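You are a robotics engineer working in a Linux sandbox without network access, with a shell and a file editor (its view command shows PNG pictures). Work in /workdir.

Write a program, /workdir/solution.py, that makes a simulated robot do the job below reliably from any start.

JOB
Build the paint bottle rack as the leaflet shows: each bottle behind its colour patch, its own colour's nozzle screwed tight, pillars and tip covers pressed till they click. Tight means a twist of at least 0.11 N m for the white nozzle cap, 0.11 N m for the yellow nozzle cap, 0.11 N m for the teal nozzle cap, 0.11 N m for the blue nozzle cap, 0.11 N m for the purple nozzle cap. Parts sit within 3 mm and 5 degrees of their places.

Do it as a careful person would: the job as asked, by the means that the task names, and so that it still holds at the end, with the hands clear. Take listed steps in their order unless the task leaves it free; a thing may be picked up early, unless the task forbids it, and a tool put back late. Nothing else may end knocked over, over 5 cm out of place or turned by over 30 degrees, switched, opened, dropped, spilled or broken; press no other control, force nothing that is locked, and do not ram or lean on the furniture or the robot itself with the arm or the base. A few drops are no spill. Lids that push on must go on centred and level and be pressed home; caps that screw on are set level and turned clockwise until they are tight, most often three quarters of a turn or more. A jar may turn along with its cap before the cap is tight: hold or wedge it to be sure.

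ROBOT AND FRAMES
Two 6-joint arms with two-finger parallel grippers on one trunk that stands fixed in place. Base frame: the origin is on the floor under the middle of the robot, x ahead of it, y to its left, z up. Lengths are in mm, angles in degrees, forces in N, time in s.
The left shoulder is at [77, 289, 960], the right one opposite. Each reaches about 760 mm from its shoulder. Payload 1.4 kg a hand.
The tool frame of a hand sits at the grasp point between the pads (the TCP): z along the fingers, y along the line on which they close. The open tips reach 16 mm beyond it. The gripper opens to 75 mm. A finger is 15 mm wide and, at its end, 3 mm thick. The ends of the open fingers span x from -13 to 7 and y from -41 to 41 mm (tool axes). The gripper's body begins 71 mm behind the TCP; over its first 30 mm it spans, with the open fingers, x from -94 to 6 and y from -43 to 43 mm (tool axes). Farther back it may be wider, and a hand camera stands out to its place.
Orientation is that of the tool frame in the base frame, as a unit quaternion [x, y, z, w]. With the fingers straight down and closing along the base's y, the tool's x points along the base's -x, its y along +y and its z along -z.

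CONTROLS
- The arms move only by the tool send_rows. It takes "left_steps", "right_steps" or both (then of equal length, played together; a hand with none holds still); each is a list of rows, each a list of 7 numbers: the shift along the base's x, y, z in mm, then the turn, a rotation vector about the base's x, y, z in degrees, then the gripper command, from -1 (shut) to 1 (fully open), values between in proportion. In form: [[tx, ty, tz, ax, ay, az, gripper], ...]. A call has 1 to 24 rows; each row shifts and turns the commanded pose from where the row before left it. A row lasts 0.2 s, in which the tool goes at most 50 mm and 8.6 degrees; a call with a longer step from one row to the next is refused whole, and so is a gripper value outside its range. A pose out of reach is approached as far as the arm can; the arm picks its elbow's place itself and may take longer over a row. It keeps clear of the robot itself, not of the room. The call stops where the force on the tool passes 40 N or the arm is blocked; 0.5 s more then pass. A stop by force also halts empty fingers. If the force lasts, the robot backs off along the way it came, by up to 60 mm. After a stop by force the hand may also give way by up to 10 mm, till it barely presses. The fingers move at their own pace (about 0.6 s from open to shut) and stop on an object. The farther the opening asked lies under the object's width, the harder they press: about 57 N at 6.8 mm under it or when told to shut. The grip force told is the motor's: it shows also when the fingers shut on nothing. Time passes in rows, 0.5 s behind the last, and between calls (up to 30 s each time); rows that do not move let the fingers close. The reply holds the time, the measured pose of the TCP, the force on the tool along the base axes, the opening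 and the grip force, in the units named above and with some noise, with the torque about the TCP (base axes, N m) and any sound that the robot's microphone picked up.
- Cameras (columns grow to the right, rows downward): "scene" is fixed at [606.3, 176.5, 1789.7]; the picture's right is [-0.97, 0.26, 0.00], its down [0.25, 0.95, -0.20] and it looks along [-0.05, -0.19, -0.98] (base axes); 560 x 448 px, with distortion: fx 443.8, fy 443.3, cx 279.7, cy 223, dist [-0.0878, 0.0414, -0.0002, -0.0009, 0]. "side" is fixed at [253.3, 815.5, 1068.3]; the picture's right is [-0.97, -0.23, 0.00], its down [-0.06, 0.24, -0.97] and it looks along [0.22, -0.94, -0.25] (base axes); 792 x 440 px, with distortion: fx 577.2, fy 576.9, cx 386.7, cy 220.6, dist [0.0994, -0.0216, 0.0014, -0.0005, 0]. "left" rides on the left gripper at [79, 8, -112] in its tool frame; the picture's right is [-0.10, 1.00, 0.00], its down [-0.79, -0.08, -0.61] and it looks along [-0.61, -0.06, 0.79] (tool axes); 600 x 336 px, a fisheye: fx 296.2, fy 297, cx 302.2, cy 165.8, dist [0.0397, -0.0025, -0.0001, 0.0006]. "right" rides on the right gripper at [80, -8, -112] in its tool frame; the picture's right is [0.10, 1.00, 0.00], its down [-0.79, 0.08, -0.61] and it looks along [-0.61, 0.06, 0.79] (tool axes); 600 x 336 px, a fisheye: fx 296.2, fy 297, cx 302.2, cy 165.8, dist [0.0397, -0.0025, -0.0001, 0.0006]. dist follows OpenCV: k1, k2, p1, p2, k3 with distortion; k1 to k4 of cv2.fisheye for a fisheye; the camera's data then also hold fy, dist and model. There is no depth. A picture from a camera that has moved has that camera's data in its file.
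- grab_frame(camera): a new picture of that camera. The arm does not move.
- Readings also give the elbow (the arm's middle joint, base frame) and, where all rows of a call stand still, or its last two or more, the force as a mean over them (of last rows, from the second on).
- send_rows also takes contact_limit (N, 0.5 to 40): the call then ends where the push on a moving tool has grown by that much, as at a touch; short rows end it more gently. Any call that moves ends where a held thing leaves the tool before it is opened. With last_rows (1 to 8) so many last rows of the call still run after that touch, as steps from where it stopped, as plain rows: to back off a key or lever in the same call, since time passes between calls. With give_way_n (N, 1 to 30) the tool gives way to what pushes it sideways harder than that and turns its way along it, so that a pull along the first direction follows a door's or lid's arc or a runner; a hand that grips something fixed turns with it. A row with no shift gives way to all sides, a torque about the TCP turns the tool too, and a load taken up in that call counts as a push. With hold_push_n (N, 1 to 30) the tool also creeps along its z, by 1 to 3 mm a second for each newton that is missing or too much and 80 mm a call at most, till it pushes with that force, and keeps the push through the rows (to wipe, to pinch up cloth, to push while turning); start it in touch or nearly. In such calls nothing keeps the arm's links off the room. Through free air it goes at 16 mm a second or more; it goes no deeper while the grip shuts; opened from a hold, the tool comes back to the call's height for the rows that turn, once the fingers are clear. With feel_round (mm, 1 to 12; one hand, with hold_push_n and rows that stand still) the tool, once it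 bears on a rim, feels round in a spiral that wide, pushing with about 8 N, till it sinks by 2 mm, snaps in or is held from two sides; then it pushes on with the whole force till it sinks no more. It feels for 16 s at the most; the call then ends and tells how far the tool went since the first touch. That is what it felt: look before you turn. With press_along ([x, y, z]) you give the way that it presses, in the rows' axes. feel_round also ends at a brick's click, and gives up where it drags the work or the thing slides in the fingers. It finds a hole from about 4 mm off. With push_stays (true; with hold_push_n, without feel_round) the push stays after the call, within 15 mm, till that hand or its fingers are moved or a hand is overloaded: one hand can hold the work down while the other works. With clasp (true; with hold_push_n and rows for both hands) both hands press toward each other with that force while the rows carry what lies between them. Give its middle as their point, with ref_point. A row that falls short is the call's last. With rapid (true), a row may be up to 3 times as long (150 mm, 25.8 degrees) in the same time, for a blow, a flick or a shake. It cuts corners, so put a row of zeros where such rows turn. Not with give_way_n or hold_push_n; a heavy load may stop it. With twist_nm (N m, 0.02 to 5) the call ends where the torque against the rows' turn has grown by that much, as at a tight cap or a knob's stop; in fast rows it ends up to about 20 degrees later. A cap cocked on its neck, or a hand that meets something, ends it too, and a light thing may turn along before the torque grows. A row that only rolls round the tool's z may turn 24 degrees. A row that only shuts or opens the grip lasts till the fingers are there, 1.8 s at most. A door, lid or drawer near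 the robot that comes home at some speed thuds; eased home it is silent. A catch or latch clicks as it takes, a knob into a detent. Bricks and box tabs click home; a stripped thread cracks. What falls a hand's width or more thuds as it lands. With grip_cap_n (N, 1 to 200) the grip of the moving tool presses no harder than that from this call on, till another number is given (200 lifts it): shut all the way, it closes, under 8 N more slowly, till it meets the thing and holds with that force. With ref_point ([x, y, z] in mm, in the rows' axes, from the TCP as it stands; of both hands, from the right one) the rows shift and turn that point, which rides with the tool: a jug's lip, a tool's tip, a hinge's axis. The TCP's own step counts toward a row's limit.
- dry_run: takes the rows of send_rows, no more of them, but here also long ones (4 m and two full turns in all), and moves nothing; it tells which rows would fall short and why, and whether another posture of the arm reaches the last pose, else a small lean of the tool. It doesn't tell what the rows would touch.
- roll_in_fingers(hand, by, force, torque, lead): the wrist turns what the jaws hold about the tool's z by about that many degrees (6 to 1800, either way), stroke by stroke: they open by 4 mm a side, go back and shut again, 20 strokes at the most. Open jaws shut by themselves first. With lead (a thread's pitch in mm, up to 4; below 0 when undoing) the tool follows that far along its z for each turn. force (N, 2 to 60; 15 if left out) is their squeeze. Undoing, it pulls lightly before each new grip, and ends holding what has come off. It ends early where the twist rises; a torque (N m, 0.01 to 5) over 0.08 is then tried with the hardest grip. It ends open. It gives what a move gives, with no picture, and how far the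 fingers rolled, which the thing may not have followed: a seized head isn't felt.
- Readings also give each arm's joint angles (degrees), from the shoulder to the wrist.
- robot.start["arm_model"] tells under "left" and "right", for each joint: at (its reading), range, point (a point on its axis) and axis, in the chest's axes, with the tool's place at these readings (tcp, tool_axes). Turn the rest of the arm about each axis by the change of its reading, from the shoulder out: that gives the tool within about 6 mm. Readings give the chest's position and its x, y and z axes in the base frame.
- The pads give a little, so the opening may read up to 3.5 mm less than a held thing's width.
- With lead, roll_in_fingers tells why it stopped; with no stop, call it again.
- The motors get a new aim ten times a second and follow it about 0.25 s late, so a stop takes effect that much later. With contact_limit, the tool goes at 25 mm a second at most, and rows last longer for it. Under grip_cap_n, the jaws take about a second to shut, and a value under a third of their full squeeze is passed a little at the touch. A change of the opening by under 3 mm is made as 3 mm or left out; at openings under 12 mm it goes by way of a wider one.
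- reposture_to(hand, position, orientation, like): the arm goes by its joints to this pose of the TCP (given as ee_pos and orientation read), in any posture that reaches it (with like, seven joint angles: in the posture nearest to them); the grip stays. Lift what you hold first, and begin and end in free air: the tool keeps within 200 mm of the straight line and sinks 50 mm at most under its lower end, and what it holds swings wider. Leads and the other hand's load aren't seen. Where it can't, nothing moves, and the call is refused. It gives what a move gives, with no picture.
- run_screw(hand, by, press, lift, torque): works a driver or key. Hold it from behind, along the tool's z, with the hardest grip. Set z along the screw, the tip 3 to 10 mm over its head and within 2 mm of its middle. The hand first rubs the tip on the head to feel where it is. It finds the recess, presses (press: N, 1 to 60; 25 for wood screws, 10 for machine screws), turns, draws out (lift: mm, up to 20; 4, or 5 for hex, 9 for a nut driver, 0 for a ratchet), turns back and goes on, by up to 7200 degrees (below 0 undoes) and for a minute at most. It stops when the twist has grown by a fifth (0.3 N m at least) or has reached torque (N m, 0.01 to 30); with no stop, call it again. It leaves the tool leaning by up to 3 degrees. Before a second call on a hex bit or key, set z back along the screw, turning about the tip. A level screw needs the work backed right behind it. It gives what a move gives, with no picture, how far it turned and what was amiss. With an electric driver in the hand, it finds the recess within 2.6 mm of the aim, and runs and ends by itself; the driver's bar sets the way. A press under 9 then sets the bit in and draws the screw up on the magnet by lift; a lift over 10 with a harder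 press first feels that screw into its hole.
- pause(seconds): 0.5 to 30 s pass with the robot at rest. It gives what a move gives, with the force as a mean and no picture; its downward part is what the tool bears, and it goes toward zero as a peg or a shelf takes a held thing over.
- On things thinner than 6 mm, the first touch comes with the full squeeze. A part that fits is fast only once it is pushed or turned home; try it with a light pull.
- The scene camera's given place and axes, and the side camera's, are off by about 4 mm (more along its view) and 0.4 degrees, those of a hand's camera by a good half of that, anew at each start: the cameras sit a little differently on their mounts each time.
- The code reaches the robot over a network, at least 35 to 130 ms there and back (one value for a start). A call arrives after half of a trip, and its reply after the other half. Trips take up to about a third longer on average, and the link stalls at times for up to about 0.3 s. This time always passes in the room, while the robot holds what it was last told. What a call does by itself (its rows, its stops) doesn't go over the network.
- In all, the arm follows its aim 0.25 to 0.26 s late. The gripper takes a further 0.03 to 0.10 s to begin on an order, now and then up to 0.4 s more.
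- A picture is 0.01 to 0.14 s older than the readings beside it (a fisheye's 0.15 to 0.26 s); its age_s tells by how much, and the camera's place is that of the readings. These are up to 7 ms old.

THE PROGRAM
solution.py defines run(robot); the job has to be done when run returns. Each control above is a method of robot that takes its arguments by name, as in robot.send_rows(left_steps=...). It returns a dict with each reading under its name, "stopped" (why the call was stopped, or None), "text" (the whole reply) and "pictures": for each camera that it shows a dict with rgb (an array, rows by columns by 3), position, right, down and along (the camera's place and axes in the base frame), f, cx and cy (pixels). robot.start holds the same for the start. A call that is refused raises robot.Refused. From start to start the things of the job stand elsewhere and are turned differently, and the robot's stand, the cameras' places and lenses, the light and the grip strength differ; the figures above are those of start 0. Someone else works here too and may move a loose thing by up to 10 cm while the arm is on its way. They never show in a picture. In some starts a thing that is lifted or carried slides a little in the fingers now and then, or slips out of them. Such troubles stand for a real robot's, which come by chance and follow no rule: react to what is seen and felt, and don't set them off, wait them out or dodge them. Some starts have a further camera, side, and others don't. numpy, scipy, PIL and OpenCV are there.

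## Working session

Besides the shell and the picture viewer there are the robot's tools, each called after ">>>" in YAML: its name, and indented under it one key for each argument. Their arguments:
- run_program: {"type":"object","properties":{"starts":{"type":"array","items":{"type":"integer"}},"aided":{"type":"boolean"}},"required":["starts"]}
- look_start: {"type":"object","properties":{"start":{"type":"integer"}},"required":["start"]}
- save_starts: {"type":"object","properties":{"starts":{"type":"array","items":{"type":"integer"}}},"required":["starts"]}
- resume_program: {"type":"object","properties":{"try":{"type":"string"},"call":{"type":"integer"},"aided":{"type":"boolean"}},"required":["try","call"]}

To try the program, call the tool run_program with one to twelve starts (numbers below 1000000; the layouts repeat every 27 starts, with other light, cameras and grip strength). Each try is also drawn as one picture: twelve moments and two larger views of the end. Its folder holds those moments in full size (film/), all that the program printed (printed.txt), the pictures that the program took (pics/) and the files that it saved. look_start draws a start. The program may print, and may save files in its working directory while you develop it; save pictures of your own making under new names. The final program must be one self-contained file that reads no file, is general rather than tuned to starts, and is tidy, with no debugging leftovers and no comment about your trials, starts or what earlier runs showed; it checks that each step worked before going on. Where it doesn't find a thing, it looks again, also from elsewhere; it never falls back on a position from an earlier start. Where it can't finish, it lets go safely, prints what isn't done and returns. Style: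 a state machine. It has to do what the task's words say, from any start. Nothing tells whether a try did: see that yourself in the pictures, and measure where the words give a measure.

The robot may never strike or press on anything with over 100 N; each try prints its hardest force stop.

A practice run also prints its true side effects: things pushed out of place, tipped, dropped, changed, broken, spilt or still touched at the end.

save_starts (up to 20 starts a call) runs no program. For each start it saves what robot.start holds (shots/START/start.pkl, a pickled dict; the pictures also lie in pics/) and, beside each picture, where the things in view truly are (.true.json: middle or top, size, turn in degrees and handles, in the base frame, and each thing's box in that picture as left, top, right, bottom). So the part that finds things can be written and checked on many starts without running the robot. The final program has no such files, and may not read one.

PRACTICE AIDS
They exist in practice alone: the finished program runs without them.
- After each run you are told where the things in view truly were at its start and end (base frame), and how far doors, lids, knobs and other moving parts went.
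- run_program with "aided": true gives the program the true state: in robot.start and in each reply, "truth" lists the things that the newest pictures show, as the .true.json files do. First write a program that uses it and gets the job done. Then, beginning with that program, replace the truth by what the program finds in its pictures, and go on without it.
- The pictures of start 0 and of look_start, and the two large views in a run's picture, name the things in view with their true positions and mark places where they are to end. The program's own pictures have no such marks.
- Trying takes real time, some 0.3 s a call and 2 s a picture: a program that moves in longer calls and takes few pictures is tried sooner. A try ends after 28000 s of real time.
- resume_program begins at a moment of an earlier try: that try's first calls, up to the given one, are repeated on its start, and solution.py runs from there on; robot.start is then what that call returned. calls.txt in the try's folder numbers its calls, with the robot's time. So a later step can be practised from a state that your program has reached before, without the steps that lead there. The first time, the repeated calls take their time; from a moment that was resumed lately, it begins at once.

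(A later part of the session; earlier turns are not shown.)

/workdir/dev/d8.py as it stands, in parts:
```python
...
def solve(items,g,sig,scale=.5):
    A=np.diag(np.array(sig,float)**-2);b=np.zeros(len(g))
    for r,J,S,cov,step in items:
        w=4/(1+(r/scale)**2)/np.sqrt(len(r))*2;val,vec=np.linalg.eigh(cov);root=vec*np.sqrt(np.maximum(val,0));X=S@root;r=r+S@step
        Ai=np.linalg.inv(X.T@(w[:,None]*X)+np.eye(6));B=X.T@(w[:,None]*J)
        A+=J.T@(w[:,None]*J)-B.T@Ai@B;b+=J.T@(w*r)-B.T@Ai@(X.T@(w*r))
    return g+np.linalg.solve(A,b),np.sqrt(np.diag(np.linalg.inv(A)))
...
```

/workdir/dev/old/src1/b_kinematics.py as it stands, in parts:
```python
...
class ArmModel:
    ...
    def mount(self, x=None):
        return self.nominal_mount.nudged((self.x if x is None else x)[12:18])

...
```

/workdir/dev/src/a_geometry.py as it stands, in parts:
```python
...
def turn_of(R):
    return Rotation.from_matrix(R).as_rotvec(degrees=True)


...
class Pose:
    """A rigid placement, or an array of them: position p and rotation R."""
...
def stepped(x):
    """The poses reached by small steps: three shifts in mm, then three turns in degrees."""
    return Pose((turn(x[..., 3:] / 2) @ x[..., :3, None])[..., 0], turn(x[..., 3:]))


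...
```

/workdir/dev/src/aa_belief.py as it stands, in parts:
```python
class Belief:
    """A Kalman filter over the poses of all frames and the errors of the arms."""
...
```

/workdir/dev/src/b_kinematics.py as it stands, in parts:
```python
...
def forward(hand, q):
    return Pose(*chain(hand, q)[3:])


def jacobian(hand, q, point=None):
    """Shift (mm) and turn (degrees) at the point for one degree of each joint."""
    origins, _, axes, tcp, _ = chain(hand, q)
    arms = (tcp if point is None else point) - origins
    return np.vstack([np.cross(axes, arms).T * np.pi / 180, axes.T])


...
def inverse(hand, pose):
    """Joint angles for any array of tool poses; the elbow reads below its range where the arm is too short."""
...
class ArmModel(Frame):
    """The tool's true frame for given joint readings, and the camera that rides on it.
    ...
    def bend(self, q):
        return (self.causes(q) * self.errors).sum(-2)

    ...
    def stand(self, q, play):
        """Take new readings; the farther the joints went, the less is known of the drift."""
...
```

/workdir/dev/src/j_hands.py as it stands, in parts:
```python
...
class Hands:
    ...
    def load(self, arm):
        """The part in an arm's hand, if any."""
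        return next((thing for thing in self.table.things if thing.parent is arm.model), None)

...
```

```bash
cd /workdir; cat > dev/g4.py <<'E'
import sys;sys.path.insert(0,"/workdir/dev");from g1 import *
groups=pickle.load(open('dev/groups.pkl','rb'))
# residual of the base seen from the camera, against nominal kinematics with per-group free base and joint zeros
def prep(s):
    hand=s[0]['hand'];m=ArmModel(Belief(),hand);x=s[0];m.stand(x['q'],np.zeros(6))
    tool=Pose(**x['tool']);m.errors[0]=inverse(hand,tool)-x['q']-m.bend(x['q']);mount=tool.inv()@Pose(**x['cam']);out=[]
    for x in s:
        I=x['information'];seen=Pose(**x['local'])@stepped(np.linalg.solve(I+1e-4*np.eye(6),x['pull']))
        q=x['q']+m.bend(x['q']);base=forward(hand,q)@mount@seen
        if not out: b0=base
        d=b0.inv()@base;r=np.r_[d.p,turn_of(d.R)]
        J=np.kron(np.eye(2),b0.R.T)@jacobian(hand,q,b0.p)
        L=np.linalg.cholesky(I+1e-6*np.eye(6)).T;out.append((r,-J,L))
    return out
PRE=[prep(s) for s in groups]
def hyst(s,b):
    p=np.zeros(6);out=[]
    for x in s: p=np.clip(p-(x['q']-x['before'])/b,-1,1);out.append(p)
    return np.array(out)
def step(s,t):
    p=np.zeros(6);out=[]
    for x in s: d=x['q']-x['before'];p=np.where(abs(d)>t,-np.sign(d),p);out.append(p)
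    return np.array(out)
def torque(s): return -np.clip(np.array([x['command']-x['q'] for x in s])/[.25,1.2,.7,.65,.55,.55],-1.2,1.2)
def fit(fs,name,per=False):
    As,ys=[],[]
    for s,pre in zip(groups,PRE):
        F=[f(s) for f in fs]
        A=np.vstack([L@np.hstack([J*f[i] for f in F]+[np.zeros((6,0))]) for i,(r,J,L) in enumerate(pre)][4:]);y=np.concatenate([L@r for r,J,L in pre][4:])
        N=np.vstack([L@np.hstack([np.eye(6),J*(x['q']-s[0]['q'])*0]) for x,(r,J,L) in zip(s,pre)][4:]);Pj=np.eye(len(y))-N@np.linalg.pinv(N)
        As.append(Pj@A);ys.append(Pj@y)
        if per: print('   ',s[0]['hand'],np.linalg.lstsq(As[-1],ys[-1],rcond=None)[0])
    A,y=np.vstack(As),np.concatenate(ys);b=np.linalg.lstsq(A,y,rcond=None)[0] if fs else np.zeros(0)
    print(name,'chi2/view %.2f'%(6*np.mean((y-A@b)**2)),b)
fit([],'none');fit([lambda s:step(s,.3)],'step.3');fit([lambda s:step(s,.1)],'step.1')
for b in (.05,.1,.2,.4): fit([lambda s:hyst(s,b)],'hyst%.2f'%b)
fit([torque],'torque');fit([lambda s:hyst(s,.1),torque],'both');fit([lambda s:hyst(s,.1)],'hyst',True)
E
OMP_NUM_THREADS=1 python dev/g4.py
```

```text
none chi2/view 89.71 []
step.3 chi2/view 72.82 [0.07 0.01 0.01 0.01 0.04 0.01]
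step.1 chi2/view 37.01 [0.11 0.03 0.01 0.01 0.07 0.04]
hyst0.05 chi2/view 37.34 [0.11 0.04 0.02 0.01 0.07 0.04]
hyst0.10 chi2/view 23.83 [0.14 0.05 0.02 0.01 0.09 0.05]
hyst0.20 chi2/view 26.61 [0.16 0.04 0.02 0.02 0.08 0.05]
hyst0.40 chi2/view 54.63 [0.12 0.03 0.02 0.02 0.06 0.02]
torque chi2/view 25.51 [0.15 0.06 0.02 0.02 0.1  0.05]
both chi2/view 16.61 [0.1  0.01 0.01 0.   0.02 0.01 0.06 0.05 0.02 0.02 0.07 0.04]
    left [0.16 0.05 0.01 0.03 0.07 0.03]
    left [ 0.17  0.06 -0.    0.02  0.08  0.05]
    right [0.12 0.06 0.   0.02 0.06 0.06]
    right [0.12 0.05 0.02 0.   0.09 0.05]
    left [ 0.15  0.06  0.06 -0.01  0.09 -0.02]
    left [0.16 0.03 0.05 0.01 0.11 0.07]
    right [ 0.14  0.05 -0.01  0.04  0.1   0.12]
    right [ 0.13  0.07 -0.01 -0.01  0.1   0.04]
    left [0.15 0.04 0.03 0.01 0.09 0.01]
    left [0.15 0.03 0.02 0.02 0.07 0.05]
    right [ 0.14  0.1  -0.    0.01  0.06  0.03]
    right [0.14 0.1  0.03 0.03 0.11 0.06]
hyst chi2/view 23.83 [0.14 0.05 0.02 0.01 0.09 0.05]
```

```bash
cd /workdir; ls; ls dev dev/src; wc -l dev/src/*; cat dev/trace.py dev/record.py
```

```text
dev
pics
runs
shots
solution.py
start0
dev:
__pycache__
a1.py
a2.py
a3.py
a4.py
a5.py
a6.py
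a7.py
a8.py
b1.py
b2.py
b3.py
b4.py
b5.py
b6.py
b7.py
b8.py
ba.pkl
ba.py
bench.pkl
c1.py
c2.py
c3.py
c4.py
calib.pkl
cam.py
col.py
d1.py
d2.py
d3.pkl
d3.py
d4.py
d5.py
d6.py
d7.py
d8.py
e1.py
e2.py
e3.py
e4.py
exp.py
exp2.py
explore.py
explore2.py
f1.py
f2.py
f3.py
f4.py
f5.py
f6.py
g1.py
g2.py
g3.py
g4.py
groups.pkl
kin.py
lib.py
m.py
montage.py
obs.pkl
old
record.py
src
trace.py
v
views.pkl
vis.py
vm.py

dev/src:
a_geometry.py
aa_belief.py
b_kinematics.py
c_arm.py
d_shapes.py
e_parts.py
f_sight.py
g_kinds.py
gg_table.py
h_plans.py
j_hands.py
k_fitting.py
m_job.py
   116 dev/src/a_geometry.py
    68 dev/src/aa_belief.py
   148 dev/src/b_kinematics.py
   176 dev/src/c_arm.py
    87 dev/src/d_shapes.py
   204 dev/src/e_parts.py
   235 dev/src/f_sight.py
    69 dev/src/g_kinds.py
   208 dev/src/gg_table.py
   262 dev/src/h_plans.py
   201 dev/src/j_hands.py
   153 dev/src/k_fitting.py
   120 dev/src/m_job.py
  2047 total
# development wrapper: loads the sources, logs what the program does
import os,sys,glob,time,pickle,json,traceback
for f in sorted(glob.glob(os.environ.get('SRC','/workdir/dev/src')+'/[a-y]*_*.py'),key=lambda f:os.path.basename(f).split('_')[0]): exec(compile(open(f).read(),f,'exec'))
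cv2.setNumThreads(1)
np.set_printoptions(precision=1,suppress=True,linewidth=220)
G={'t':0,'truth':None,'n':0}
def P(*a): print('%5.0f'%G['t'],*a)
def traced(cls,name,fmt):
    fn=getattr(cls,name) if isinstance(cls,type) else cls[name]
    def w(*a,**k):
        t=time.process_time();r=fn(*a,**k);G['dt']=time.process_time()-t;m=fmt(a,r)
        if m: P('  ',name,m)
        return r
    w.__name__=name
    if isinstance(cls,type): setattr(cls,name,w)
    else: cls[name]=w
def desc(R):
    az=heading(R[:,1])-90;z=R[:,2];return '%d/%d'%(wrap(az),np.degrees(np.arctan2(z@toward(az),-z[2])))
def _take(a,r):
    G['t']=r['time_s'];G['n']+=1
    return [l for l in r['text'].splitlines() if not l.startswith(('left','right','chest','time_s','stops so','truth'))] or None
traced(Arm,'take',_take)
traced(Arm,'line_up',lambda a,r:'%s %s'%(r,a[0].miss(a[1],a[2])[0]))
traced(Arm,'lower',lambda a,r:'%s'%(a[0].miss(a[1],a[2])[0]))
traced(Arm,'set_opening',lambda a,r:'%.0f -> %s %sN'%(a[1],a[0].opening,a[0].reply[a[0].hand+'_finger_force']))
traced(Fitter,'push',lambda a,r:'%s %s F%s'%(a[4],a[2].pose.to(a[3]),np.array(a[1].reply.get(a[1].hand+'_mean force',0))))
traced(Table,'search',lambda a,r:'%s %s %s %s %.1fs'%(a[1],r,' '.join('%.2f'%e[0] for e in a[0].found[:2]),(a[1].centre.round(),a[1].pose.R[2,2].round()) if r else '',G['dt']))
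traced(globals(),'plan_leg',lambda a,r:'%s %s %.1fs'%(a[1],r and '%s %s %s hold%d last=%s cost %.0f to %s'%(r.arm.hand,desc(r.take.R),desc(r.give.R),r.hold,r.is_last,r.cost,r.goal.p.round()),G['dt']))
traced(globals(),'stroke_plan',lambda a,r:'%s %s %s..%s'%(r[0].hand,r[1],r[2][0],r[2][-1]))
traced(globals(),'route',lambda a,r:'%.1fs'%G['dt'] if G['dt']>3 else None)
def short(t): return t.colour[0]+t.kind.name[:3] if t.colour in COLOURS else t.kind.name[:3]
_measure=Table.measure;_Match=Match
class Match(_Match):
    def __init__(s,*a,**k): _Match.__init__(s,*a,**k);G.setdefault('M',[]).append(s)
def measure(self,thing,view,solids):
    G['M']=[];before=thing.pose;r=_measure(self,thing,view,solids);view.__dict__.setdefault('log',[]).append((thing,r,G['M'],before));G['M']=[];return r
Table.measure=measure
def draw(v,name):
    im=cv2.resize((255*(v.rgb[...,::-1]/255.)**.8).astype(np.uint8),None,fx=2,fy=2,interpolation=cv2.INTER_CUBIC)
    for t,r,ms,_ in getattr(v,'log',[]):
        for u in (ms[-1].edges[0].at+.5)*2-.5: cv2.circle(im,tuple((u*8).astype(int)),7,{True:(0,200,0),False:(0,0,255),None:(255,0,255)}[r],-1,cv2.LINE_AA,3)
    cv2.imwrite(name,im,[cv2.IMWRITE_JPEG_QUALITY,88])
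def _observe(a,r):
    T,v=a;J=G['job'];draw(v,'v%03d.jpg'%v.number);out=[];key=(J.step.thing,J.step.parent,T.base)
    for t,ok,ms,before in getattr(v,'log',[]):
        m=ms[-1]
        if m.expected>=12 and (t in key or ok is False or (ok and len(ms)>1)): out.append('%s:%s%s%d/%d'%(short(t),{True:'',False:'NO ',None:'? '}[ok],'L'*(len(ms)>1),m.count,m.expected)+(' s%.0f'%m.surprise if m.surprise>6 else '')+(' %s'%(m.pose.p-before.p) if t in key and ok else ''))
    return '#%d seen %d %s %.1fs'%(v.number,len(r),' '.join(out),G['dt'])
traced(Table,'observe',_observe)
traced(Fitter,'check_seat',lambda a,r:'%s'%(a[2].local.to(a[2].thing.local)[:5]))
def state(name):
    fn=getattr(Job,name)
    def w(self):
        G['job']=self
        if name!='choose': P(name.upper(),self.step.thing,'cpu %.0f'%time.process_time())
        try: return fn(self)
        except Trouble:
            P('TROUBLE at',' < '.join('%s:%d'%(f.name,f.lineno) for f in traceback.extract_tb(sys.exc_info()[2])[:0:-1] if f.name!='w'));raise
    w.__name__=name;setattr(Job,name,w)
for n in 'survey choose find take set_down fit screw recover finish'.split(): state(n)
def start(robot,until=None):
    sys.stdout=open('log.txt','w',1)
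    try:
        J=Job(robot)
        if until: J.stages=J.stages[:until]
        J.run()
    except Exception: traceback.print_exc(file=sys.stdout)
    P('END cpu %.0f'%time.process_time())
# records every call and reply (pictures without pixels: these lie in pics/), and a snapshot of the sources
import pickle,shutil,glob,os
def _bare(r):
    r=dict(r)
    if 'pictures' in r: r['pictures']={k:{a:b for a,b in v.items() if a!='rgb'} for k,v in r['pictures'].items()}
    return r
class Recorder:
    def __init__(s,robot):
        s.robot,s.Refused,s.start,s.n=robot,robot.Refused,robot.start,0
        s.f=open('record.pkl','wb');s.put('start',{},_bare(s.start))
        open('src.py','w').write('\n\n'.join(open(f).read() for f in sorted(glob.glob(os.environ.get('SRC','/workdir/dev/src')+'/[a-y]*_*.py'),key=lambda f:os.path.basename(f).split('_')[0])))
    def put(s,*a): pickle.dump(a,s.f);s.f.flush()
    def __getattr__(s,name):
        def call(**k):
            try: r=getattr(s.robot,name)(**k)
            except s.Refused as e: s.put(name,k,str(e));raise
            s.put(name,k,_bare(r));return r
        return call
```

```bash
cd /workdir; cat dev/src/a_geometry.py dev/src/aa_belief.py dev/src/b_kinematics.py
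```

```text
import contextlib
import copy
import itertools

import cv2
import numpy as np
from scipy.spatial.transform import Rotation

UP = np.array([0.0, 0.0, 1.0])


def unit(v):
    v = np.asarray(v, float)
    return v / (np.linalg.norm(v, axis=-1, keepdims=True) + 1e-12)


def turn(w):
    """Rotation matrix of a rotation vector in degrees."""
    return Rotation.from_rotvec(np.asarray(w, float), degrees=True).as_matrix()


def turn_of(R):
    return Rotation.from_matrix(R).as_rotvec(degrees=True)


def about(axis, angle):
    """Rotation matrices about coordinate axis 0, 1 or 2, for any array of angles."""
    a = np.radians(angle)
    c, s = np.cos(a), np.sin(a)
    i, j = (axis + 1) % 3, (axis + 2) % 3
    R = np.zeros(np.shape(a) + (3, 3))
    R[..., axis, axis] = 1
    R[..., i, i] = R[..., j, j] = c
    R[..., j, i], R[..., i, j] = s, -s
    return R


def heading(v):
    return np.degrees(np.arctan2(v[..., 1], v[..., 0]))


def toward(azimuth):
    return about(2, azimuth)[:, 0]


def wrap(angle, period=360.0):
    return (angle + period / 2) % period - period / 2


def angle_between(a, b):
    return float(np.degrees(np.arccos(np.clip(unit(a) @ unit(b), -1, 1))))


def swing(a, b):
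    """The smallest rotation that takes direction a to direction b."""
    return turn(unit(np.cross(a, b)) * angle_between(a, b))


class Pose:
    """A rigid placement, or an array of them: position p and rotation R."""

    def __init__(self, p=(0, 0, 0), R=None):
        self.p = np.array(p, float)
        self.R = np.eye(3) if R is None else np.array(R, float)

    def __matmul__(self, other):
        return Pose(self.p + (self.R @ other.p[..., None])[..., 0], self.R @ other.R)

    def __call__(self, points):
        p = self.p if self.p.ndim == 1 else self.p[..., None, :]
        return np.asarray(points, float) @ np.swapaxes(self.R, -1, -2) + p

    def __getitem__(self, index):
        return Pose(self.p[index], self.R[index])

    def inv(self):
        back = np.swapaxes(self.R, -1, -2)
        return Pose(-(back @ self.p[..., None])[..., 0], back)

    def shifted(self, d):
        return Pose(self.p + d, self.R)

    def turned(self, R, centre):
        return Pose(centre + R @ (self.p - centre), R @ self.R)

    def nudged(self, x):
        return Pose(self.p + x[:3], turn(x[3:6]) @ self.R)

    def to(self, other):
        """The nudge that leads to the other pose."""
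        return np.r_[other.p - self.p, turn_of(other.R @ self.R.T)]


def spin(angle):
    """Poses turned about the upright axis."""
    return Pose(np.zeros(np.shape(angle) + (3,)), about(2, angle))


def stepped(x):
    """The poses reached by small steps: three shifts in mm, then three turns in degrees."""
    return Pose((turn(x[..., 3:] / 2) @ x[..., :3, None])[..., 0], turn(x[..., 3:]))


def carry(pose):
    """The matrix that tells a small step of a frame in the axes in which its pose is given."""
    return np.block([[pose.R, np.radians(np.cross(pose.p, pose.R.T).T)], [np.zeros((3, 3)), pose.R]])


def scatter(pose, spreads, axes):
    """The covariance of a frame's steps, from spreads along and about other axes."""
    root = carry(pose.inv() @ axes) * spreads
    return root @ root.T


def lattice(*axes):
    return [g.ravel() for g in np.meshgrid(*axes, indexing="ij")]
class Belief:
    """A Kalman filter over the poses of all frames and the errors of the arms."""

    def __init__(self):
        self.frames, self.covariance = [], np.zeros((0, 0))

    def enrol(self, frame, size):
        self.frames.append(frame)
        self.covariance = np.pad(self.covariance, (0, size))
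        return slice(len(self.covariance) - size, len(self.covariance))

    def sensitivity(self, frame, observer=None):
        """How each unknown moves a frame as seen from another one."""
        H, back = np.zeros((6, len(self.covariance))), frame.pose.inv()
        for sign, link in ((1, frame), (-1, observer)):
            while link is not None:
                H[:, link.slot] += sign * carry(back @ link.pose) @ link.motion()
                link = link.parent
        return H

    def between(self, frame, observer=None):
        H = self.sensitivity(frame, observer)
        return H @ self.covariance @ H.T

    def update(self, frame, observer, information, pull, trust=True):
        """Take in a measurement of a frame from an observer; without trust only the estimates move."""
        H = self.sensitivity(frame, observer)
        shared = self.covariance @ H.T
        gain = shared @ np.linalg.inv(np.eye(6) + information @ H @ shared)
        if trust:
            gained = gain @ information @ shared.T
            self.covariance -= (gained + gained.T) / 2
        change = gain @ pull
        for other in self.frames:
            other.adjust(change[other.slot])


class Frame:
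    """A frame that rides on its parent, or stands in the room, at a pose that is known only roughly."""

    def __init__(self, belief, local, parent=None, spreads=0.0, size=6):
        self.belief, self.local, self.parent = belief, local, parent
        self.slot = belief.enrol(self, size)
        self.restart(np.eye(size) * np.square(spreads))

    @property
    def pose(self):
        return self.local if self.parent is None else self.parent.pose @ self.local

    def motion(self):
        return np.eye(6)

    def adjust(self, change):
        if change.any():
            self.local = self.local @ stepped(change)

    def restart(self, covariance):
        everything = self.belief.covariance
        everything[self.slot] = everything[:, self.slot] = 0
        everything[self.slot, self.slot] = covariance

    def take_after(self, source, parent=None):
        """Take over the present pose of a frame, with all that is known of it, and ride on the parent from now on."""
        H, everything = self.belief.sensitivity(source, parent), self.belief.covariance
        self.local, self.parent = source.pose if parent is None else parent.pose.inv() @ source.pose, parent
        shared = H @ everything
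        everything[self.slot], everything[:, self.slot] = shared, shared.T
        everything[self.slot, self.slot] = shared @ H.T
SIDE = {"left": 1.0, "right": -1.0}
JOINT_RANGE = np.array([[-148, 173], [-88, 118], [21, 175], [-88, 88], [2, 178], [-118, 118]], float)
LINKS = np.array([[20, 0, 0], [0, 0, 264], [245, 0, 60], [74, 0, 0], [0, 0, 0], [166.3, 0, -44]], float)
LINK_MASS = np.array([0, 1.4, 1.0, 0.45, 0.4, 0.7])
LINK_CENTRE = np.array([[0, 0, 0], [0, 0, 132], [122, 0, 30], [37, 0, 0], [30, 0, 0], [90, 0, 0]], float)
FLANGE = np.array([[0, 0, 1], [0, 1, 0], [-1, 0, 0]], float)
STIFFNESS = np.array([1.4, 1.4, 1.4, 0.175, 0.175, 0.175])


def hand_rotation(azimuth, lean, roll=0.0):
    """Fingers leaning from straight down toward the azimuth, the camera on the lower side."""
    return about(2, azimuth) @ about(1, 90 - lean) @ about(0, roll) @ FLANGE


def shoulder(hand):
    return np.array([60.0, 300.0 * SIDE[hand], 960.0])


def chain(hand, q):
    """Origins, frames and axes of the six joints and the tool's place, for any array of joint vectors."""
    s = SIDE[hand]
    q = np.asarray(q, float)
    p = np.broadcast_to(shoulder(hand), q.shape[:-1] + (3,))
    R = np.eye(3)
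    origins, frames, axes = [], [], []
    for j, (axis, sign, zero) in enumerate(((2, -s, 0), (1, 1, 0), (1, 1, 90), (1, 1, 0), (2, s, 90), (0, -s, 0))):
        R = R @ about(axis, sign * (q[..., j] - zero))
        origins.append(p)
        frames.append(R)
        axes.append(sign * R[..., axis])
        p = p + R @ LINKS[j]
    return np.stack(origins, -2), np.stack(frames, -3), np.stack(axes, -2), p, R @ FLANGE


def forward(hand, q):
    return Pose(*chain(hand, q)[3:])


def jacobian(hand, q, point=None):
    """Shift (mm) and turn (degrees) at the point for one degree of each joint."""
    origins, _, axes, tcp, _ = chain(hand, q)
    arms = (tcp if point is None else point) - origins
    return np.vstack([np.cross(axes, arms).T * np.pi / 180, axes.T])


def gravity_torque(hand, q):
    origins, frames, axes, _, _ = chain(hand, q)
    centres = origins + np.einsum("...jab,jb->...ja", frames, LINK_CENTRE)
    mass = LINK_MASS[::-1].cumsum()[::-1]
    moment = np.flip(np.flip(centres * LINK_MASS[:, None], -2).cumsum(-2), -2) - origins * mass[:, None]
    return (axes * np.cross(moment, -0.00981 * UP)).sum(-1)


def inverse(hand, pose):
    """Joint angles for any array of tool poses; the elbow reads below its range where the arm is too short."""
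    s = SIDE[hand]
    wrist = pose.p - 44 * pose.R[..., 0] - 166.3 * pose.R[..., 2] - shoulder(hand)
    azimuth = heading(wrist)
    local = about(2, -azimuth) @ pose.R
    yaw = np.degrees(np.arcsin(np.clip(local[..., 1, 2], -1, 1)))
    pitch = wrap(np.degrees(np.arctan2(-local[..., 2, 2], local[..., 0, 2])) - 90) + 90
    roll = np.degrees(np.arctan2(-local[..., 1, 0], local[..., 1, 1]))
    out = np.hypot(wrist[..., 0], wrist[..., 1]) - 20 - 74 * np.cos(np.radians(pitch))
    up = wrist[..., 2] + 74 * np.sin(np.radians(pitch))
    upper, fore = 264.0, np.hypot(245, 60)
    bend = np.arccos(np.clip((out * out + up * up - upper * upper - fore * fore) / (2 * upper * fore), -1, 1))
    q1 = np.degrees(np.arctan2(out, up) - np.arctan2(fore * np.sin(bend), upper + fore * np.cos(bend)))
    q2 = np.degrees(bend + np.arctan2(60, 245))
    return np.stack([-s * azimuth, q1, q2, pitch - q1 - q2 + 90, 90 + s * yaw, s * roll], -1)


def joint_margin(q):
    return np.minimum(q - JOINT_RANGE[:, 0], JOINT_RANGE[:, 1] - q).min(-1)


def freedom(q):
    """How far the arm is from its limits: degrees for the joints, millimetres of spare reach for the elbow."""
    spare = 515.5 - 516.2 * np.cos(np.radians(q[..., 2] - 13.8) / 2)
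    return np.minimum(np.minimum(joint_margin(q), spare), 76 - abs(q[..., 4] - 90))


def read_joints(reply, hand):
    """Joint angles refined with the finer readings of the tool's pose."""
    q = np.array(reply[hand + "_joint angles"], float)[[0, 1, 3, 4, 5, 6]]
    tool = forward(hand, q)
    R = Rotation.from_quat(reply[hand + "_orientation"]).as_matrix()
    weight = np.array([20.0] * 3 + [20.0] * 3)
    miss = np.r_[reply[hand + "_ee_pos"] - tool.p, turn_of(R @ tool.R.T)] * weight
    A = np.vstack([jacobian(hand, q) * weight[:, None], 30 * np.eye(6)])
    return q + np.linalg.lstsq(A, np.r_[miss, np.zeros(6)], rcond=None)[0]


class ArmModel(Frame):
    """The tool's true frame for given joint readings, and the camera that rides on it.

    Each joint has an error of its zero, a sag under gravity, play in its gears, and a rest that drifts with the posture.
    """

    EXPECTED = np.array([[0] * 6, [0, 0.05, 0.05, 0.4, 0.4, 0], [0.1, 0.06, 0.04, 0.04, 0.05, 0.05], [0] * 6])
    SPREADS = np.array([[1, 3, 3, 3, 3, 3], [0.01, 0.04, 0.04, 0.1, 0.15, 0.01], [0.03] * 6, [0.08, 0.08, 0.08, 0.12, 0.12, 0.12]])
    FOOT_SPREADS = [12, 12, 12, 2, 2, 2]
    MOUNT_SPREADS = [1.2, 1.2, 2.5, 0.2, 0.2, 0.2]

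    def __init__(self, belief, hand):
        s = SIDE[hand]
        self.hand, self.errors = hand, self.EXPECTED.copy()
        self.q, self.play = np.zeros(6), np.zeros(6)
        foot = Frame(belief, Pose(shoulder(hand)), None, self.FOOT_SPREADS)
        super().__init__(belief, Pose(), foot, self.SPREADS.ravel(), self.SPREADS.size)
        view = np.array([[-0.0975 * s, -0.7873, -0.6089], [0.9953, -0.077 * s, -0.0597 * s], [0, -0.6118, 0.791]])
        self.mount = Pose([79.5, 7.7 * s, -112.4], Rotation.from_matrix(view).as_matrix())
        self.camera = Frame(belief, self.mount, self, self.MOUNT_SPREADS)

    def causes(self, q):
        return np.stack(np.broadcast_arrays(1.0, gravity_torque(self.hand, q), self.play, 1.0), -2)

    def bend(self, q):
        return (self.causes(q) * self.errors).sum(-2)

    def from_foot(self, q):
        return forward(self.hand, q + self.bend(q)).shifted(-shoulder(self.hand))

    def tools(self, q):
        return self.parent.pose @ self.from_foot(q)

    def joints(self, pose):
        """Joint readings at which the tool truly has this pose."""
        bent = inverse(self.hand, (self.parent.pose.inv() @ pose).shifted(shoulder(self.hand)))
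        return bent - self.bend(bent - self.errors[0])

    def stand(self, q, play):
        """Take new readings; the farther the joints went, the less is known of the drift."""
        kept = np.exp(-np.linalg.norm(q - self.q) / 40 - 0.15 * np.minimum(abs(q - self.q), 1))
        drift, covariance = np.arange(self.slot.stop - 6, self.slot.stop), self.belief.covariance
        covariance[drift] *= kept[:, None]
        covariance[:, drift] *= kept
        covariance[drift, drift] += (1 - kept ** 2) * self.SPREADS[-1] ** 2
        self.errors[-1] *= kept
        self.q, self.play = q, play
        self.local = self.from_foot(q)

    def motion(self):
        J = np.kron(np.eye(2), self.local.R.T) @ jacobian(self.hand, self.q + self.bend(self.q))
        return np.hstack([J * cause for cause in self.causes(self.q)])

    def adjust(self, change):
        self.errors = self.errors + change.reshape(-1, 6)
        self.local = self.from_foot(self.q)
```

```bash
cd /workdir; cat dev/src/c_arm.py dev/src/d_shapes.py
```

```text
class Trouble(Exception):
    """A step did not work out; the state that called it decides what to do next."""


class Arm:
    """Moves one arm along true poses, allowing for the friction in its soft joints."""

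    def __init__(self, robot, belief, hand):
        self.robot, self.hand = robot, hand
        self.model = ArmModel(belief, hand)
        self.reply = robot.start
        self.model.stand(read_joints(self.reply, hand), np.zeros(6))
        self.command = self.q
        self.lead = {1: np.array([0.17, 0.9, 0.7, 0.65, 0.6, 0.6]), -1: -np.array([0.17, 1.2, 0.8, 0.6, 0.6, 0.6])}
        self.weight = 0.0
        self.asked_opening = self.held_width = 75.0
        self.heard = ""

    @property
    def q(self):
        return self.model.q

    @property
    def pose(self):
        return self.model.pose

    @property
    def opening(self):
        return self.reply[self.hand + "_grip_width"]

    @property
    def grip(self):
        return float(np.clip(self.asked_opening / 37.5 - 1, -1, 1))

    @property
    def is_holding(self):
        return self.grip == -1 and self.opening > 0.5 * self.held_width

    @property
    def azimuth(self):
        return wrap(heading(self.pose.R[:, 1]) - 90)

    def take(self, reply):
        self.reply, q = reply, read_joints(reply, self.hand)
        self.model.stand(q, np.where(abs(q - self.q) > 0.3, np.sign(self.q - q), self.model.play))
        self.heard += " ".join(line for line in reply["text"].splitlines() if "heard" in line)
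        return reply

    def rows(self, rows, **options):
        for i in range(0, len(rows), 24):
            reply = self.take(self.robot.send_rows(**{self.hand + "_steps": rows[i:i + 24]}, **options))
            if reply["stopped"]:
                break
        return reply

    def still(self, count):
        return [[0.0] * 6 + [self.grip]] * count

    def rows_for(self, commands):
        rows, last = [], self.command
        for q in np.clip(commands, JOINT_RANGE[:, 0] + 0.5, JOINT_RANGE[:, 1] - 0.5):
            for parts in itertools.count(1):
                poses = forward(self.hand, np.linspace(last, q, parts + 1))
                steps = np.array([poses[i].to(poses[i + 1]) for i in range(parts)])
                if (np.linalg.norm(steps.reshape(-1, 2, 3), axis=2) < [48, 8.4]).all():
                    break
            rows += [step + [self.grip] for step in steps.tolist()]
            last = q
        self.command = last
        return rows

    def drive(self, commands, rest=1, **options):
        """Send joint commands, one to a row; tells why they were stopped, if they were."""
        stopped = self.rows(self.rows_for(commands) + self.still(rest), **options)["stopped"]
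        if stopped:
            self.resync()
        return stopped

    def resync(self):
        """Put the command where the arm stands."""
        tool = forward(self.hand, self.q)
        self.command = self.q
        with contextlib.suppress(self.robot.Refused):
            self.take(self.robot.reposture_to(hand=self.hand, position=tool.p.tolist(),
                                              orientation=Rotation.from_matrix(tool.R).as_quat().tolist()))

    def spring(self, q, force, point=(0, 0, 0), twist=0.0):
        """How far the command has to lie beyond the joints for a force at a point of the tool and a twist about the upright."""
        J = jacobian(self.hand, q, forward(self.hand, q)(point))
        return (np.degrees(J[:3].T @ force) / 1000 + J[5] * twist) / STIFFNESS

    def aim(self, q, way):
        """The command that brings each joint to q from the given way; way 0 leaves it at rest."""
        up, down = self.lead[1], self.lead[-1]
        return q + (up + down) / 2 + way * (up - down) / 2 + self.spring(q, self.weight * UP)

    def relax(self):
        self.drive([self.aim(self.q, 0)], rest=0)

    def follow(self, path, rest=1, learn=True, **options):
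        """Go along joint readings, one to a row."""
        commands, start, anchor, way = [], self.q, self.q, np.zeros(6)
        for q in path:
            moving = abs(q - anchor) > 0.12
            way, anchor = np.where(moving, np.sign(q - anchor), way), np.where(moving, q, anchor)
            commands.append(self.aim(q, way))
        stopped = self.drive(commands, rest, **options)
        if learn and rest and not stopped:
            for j in np.nonzero(way * (self.q - start) > 1)[0]:
                self.lead[int(way[j])][j] += 0.3 * np.clip(path[-1][j] - self.q[j], -0.6, 0.6)
        return stopped

    def line(self, start, goal, step=25.0, twist=6.0):
        """Joint readings along a straight line of the tool."""
        way = start.to(goal)
        count = 1 + int(max(np.linalg.norm(way[:3]) / step, np.linalg.norm(way[3:]) / twist))
        shares = np.outer(np.arange(1, count + 1) / count, way)
        return self.model.joints(Pose(start.p + shares[:, :3], turn(shares[:, 3:]) @ start.R))

    def move(self, goal, step=25.0, **options):
        path = self.line(self.pose, goal, step)
        if joint_margin(path).min() < 1:
            raise Trouble("out of reach")
        return self.follow(path, **options)

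    def miss(self, held, goal):
        """How far a frame that rides with the tool is from the goal, and how each joint changes that."""
        nominal = forward(self.hand, self.q)
        J = jacobian(self.hand, self.q, nominal(held.p))
        return (self.pose @ held).to(goal), np.kron(np.eye(2), self.pose.R @ nominal.R.T) @ J

    def line_up(self, held, goal, weights, gap, tolerance=0.5):
        """Inch the joints till the shoulder alone can lower a held frame through the gap onto the goal."""
        weights = np.r_[1, 1, 1, weights]
        extra, last = np.zeros(6), np.zeros(6)
        for _ in range(10):
            miss, J = self.miss(held, goal)
            A, b = J * weights[:, None], miss * weights
            for joints, allowed in (([1], tolerance), ([1, 3, 4, 5], 0.7 * tolerance), (range(6), np.inf)):
                need = np.zeros(6)
                need[joints] = np.linalg.solve(A[:, joints].T @ A[:, joints] + 0.02 * np.eye(len(joints)), A[:, joints].T @ b)
                if np.linalg.norm(A @ need - b) < allowed:
                    break
            need[1] += gap / J[2, 1]
            effect = np.linalg.norm(A - np.outer(A[:, 1], A[:, 1] @ A) / (A[:, 1] @ A[:, 1]), axis=0)
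            effect[1] = 0.5 * tolerance * abs(J[2, 1]) / max(0.4 * gap, 2)
            way = np.sign(need) * (abs(need) * effect > 0.5 * tolerance)
            if not way.any():
                return True
            extra, before = np.where(way == last, extra, 0), self.q
            self.drive([self.aim(self.q + abs(way) * need + way * extra, way)])
            extra, last = np.where(way * (self.q - before) < 0.08, extra + 0.15, 0), way
        return False

    def lower(self, held, goal, beyond):
        """Lower a held frame with the shoulder alone, to the goal's height and some way beyond."""
        miss, J = self.miss(held, goal)
        shoulder_only = np.eye(6)[1]
        angles = np.linspace(0, (miss[2] - beyond) / J[2, 1], 6)[1:]
        return self.drive([self.aim(self.q + a * shoulder_only, shoulder_only) for a in angles])

    def press(self, goal, point, force, rows=3, rest=1):
        """Aim at the goal and push down on a point of the tool with this force, without leaning the hand."""
        q = self.model.joints(goal)
        push = 1.07 * self.spring(q, -force * UP, point)
        return self.drive(np.linspace(self.command, self.aim(q, np.tanh(push) / 2) + push, rows + 1)[1:], rest)

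    def set_opening(self, width, force=None, rows=1):
        self.asked_opening = width
        return self.rows(self.still(rows), **({} if force is None else {"grip_cap_n": force}))

    def solids(self):
        origins = chain(self.hand, self.q)[0]
        links = [Solid(Pose((a + b) / 2, swing(UP, b - a)), [50, 50, np.linalg.norm(b - a) / 2 + 40], True)
                 for a, b in (origins[1:3], origins[2:4])]
        return links + [box(-94, 100, -50, 50, -240, 16).at(self.pose)]
TABLE = 720.0
FINGER = np.array([  # z, x of the sloping edge, thickness
    [16, -4, 3], [12, -8, 3.5], [8, -12, 4.5], [4, -15.5, 5.5], [0, -19, 6.5], [-6, -25, 8], [-13, -33, 10],
    [-21, -43, 12.5], [-30, -55, 16], [-41, -70, 20], [-54, -92, 26], [-62, -92, 26]], float)
FINGER_EDGE = 6.5


class Solid:
    """A box or an upright cylinder, by its centre and half sizes."""

    def __init__(self, pose, half, is_round=False):
        self.pose, self.half, self.is_round = pose, np.array(half, float), is_round
        self.size = np.sqrt(self.half @ self.half)

    def at(self, pose):
        return Solid(pose @ self.pose, self.half, self.is_round)

    def distance(self, points):
        local = abs((points - self.pose.p) @ self.pose.R)
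        if self.is_round:
            local[..., 0], local[..., 1] = np.hypot(local[..., 0], local[..., 1]), -1e3
        d = local - self.half
        return np.sqrt((np.maximum(d, 0) ** 2).sum(-1)) + np.minimum(d.max(-1), 0)

    def corners(self):
        ring = about(2, np.arange(0, 360, 30))[:, :, 0] if self.is_round else np.array([[1, 1, 0], [1, -1, 0], [-1, 1, 0], [-1, -1, 0]])
        return self.pose(np.vstack([ring - UP, ring + UP]) * self.half)

    def hides(self, points, eye, margin):
        """Which points lie behind the solid, grown by the margin, as seen from the eye."""
        start = (points - self.pose.p) @ self.pose.R
        way = (eye - points) @ self.pose.R + 1e-9
        half = self.half + margin
        low, high = np.sort([(-half - start) / way, (half - start) / way], axis=0)
        enter, leave = low.max(-1), high.min(-1)
        if self.is_round:
            a, b = (way[:, :2] ** 2).sum(1), (way[:, :2] * start[:, :2]).sum(1)
            root = np.sqrt(np.maximum(b * b - a * ((start[:, :2] ** 2).sum(1) - half[0] ** 2), 0))
            enter, leave = np.maximum(enter, (-b - root) / a), np.minimum(leave, (-b + root) / a)
        return (leave > np.maximum(enter, 0)) & (enter < 1)


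def box(x0, x1, y0, y1, z0, z1):
    return Solid(Pose([(x0 + x1) / 2, (y0 + y1) / 2, (z0 + z1) / 2]), [(x1 - x0) / 2, (y1 - y0) / 2, (z1 - z0) / 2])


def cylinder(radius, z0, z1, x=0.0, y=0.0):
    return Solid(Pose([x, y, (z0 + z1) / 2]), [radius, radius, (z1 - z0) / 2], True)


def finger_balls(opening):
    """Points (x, y, z, radius) on both fingers, in tool axes."""
    balls = []
    for z, back, thick in FINGER:
        for x in np.linspace(back, FINGER_EDGE, 3 if z > 6 else 4 if z > -25 else 6):
            balls += [[x, s * (opening / 2 + t), z, 0] for s in (-1, 1) for t in (0, thick)]
    return np.array(balls)


def body_balls(hand):
    """Balls that fill the gripper's body, its motors and its camera, in tool axes."""
    y = 8.3 * SIDE[hand]
    balls = [[x, v, -74.5, 13] for x in np.linspace(-84, -4, 6) for v in np.linspace(-33, 33, 5)]
    balls += [[-44, 0, z, 31] for z in (-100, -125, -150, -172)] + [[-83, 0, -97, 18]]
    balls += [[x, y / 2, -124, 8] for x in range(-10, 80, 11)] + [[86.2, y, -121.1, 12]]
    balls += [[86.2 + dx, y + dy, -121.1 + dz, 2] for dy in (-11, 11) for dx, dz in ((15, 2), (-15, -2), (2, -15), (-2, 15))]
    return np.array(balls, float)


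def link_balls(hand, q):
    """Balls round the wrist motors and the forearm, in the base frame."""
    origins, frames, _, _, _ = chain(hand, q)
    elbow, pitch, yaw = origins[..., 2, :], origins[..., 3, :], origins[..., 4, :]
    centres = [yaw + 70 * frames[..., 3, :, 2], pitch + 30 * frames[..., 3, :, 2]]
    centres += [pitch + t * (elbow - pitch) for t in (0, 0.2, 0.4, 0.6, 0.8, 1)]
    return np.stack(centres, -2), np.array([40, 45] + [48] * 6, float)


def gaps(points, radii, solids, limit=30.0):
    """Smallest gap to the solids for each set of balls (points: sets by balls by 3)."""
    gap = np.full(len(points), limit)
    for solid in solids:
        reach = abs(solid.pose.R) @ solid.half + limit
        near = (abs(points - solid.pose.p) < reach + radii[:, None]).all(-1)
        sets, balls = np.nonzero(near)
        np.minimum.at(gap, sets, solid.distance(points[sets, balls]) - radii[balls])
    return gap
```

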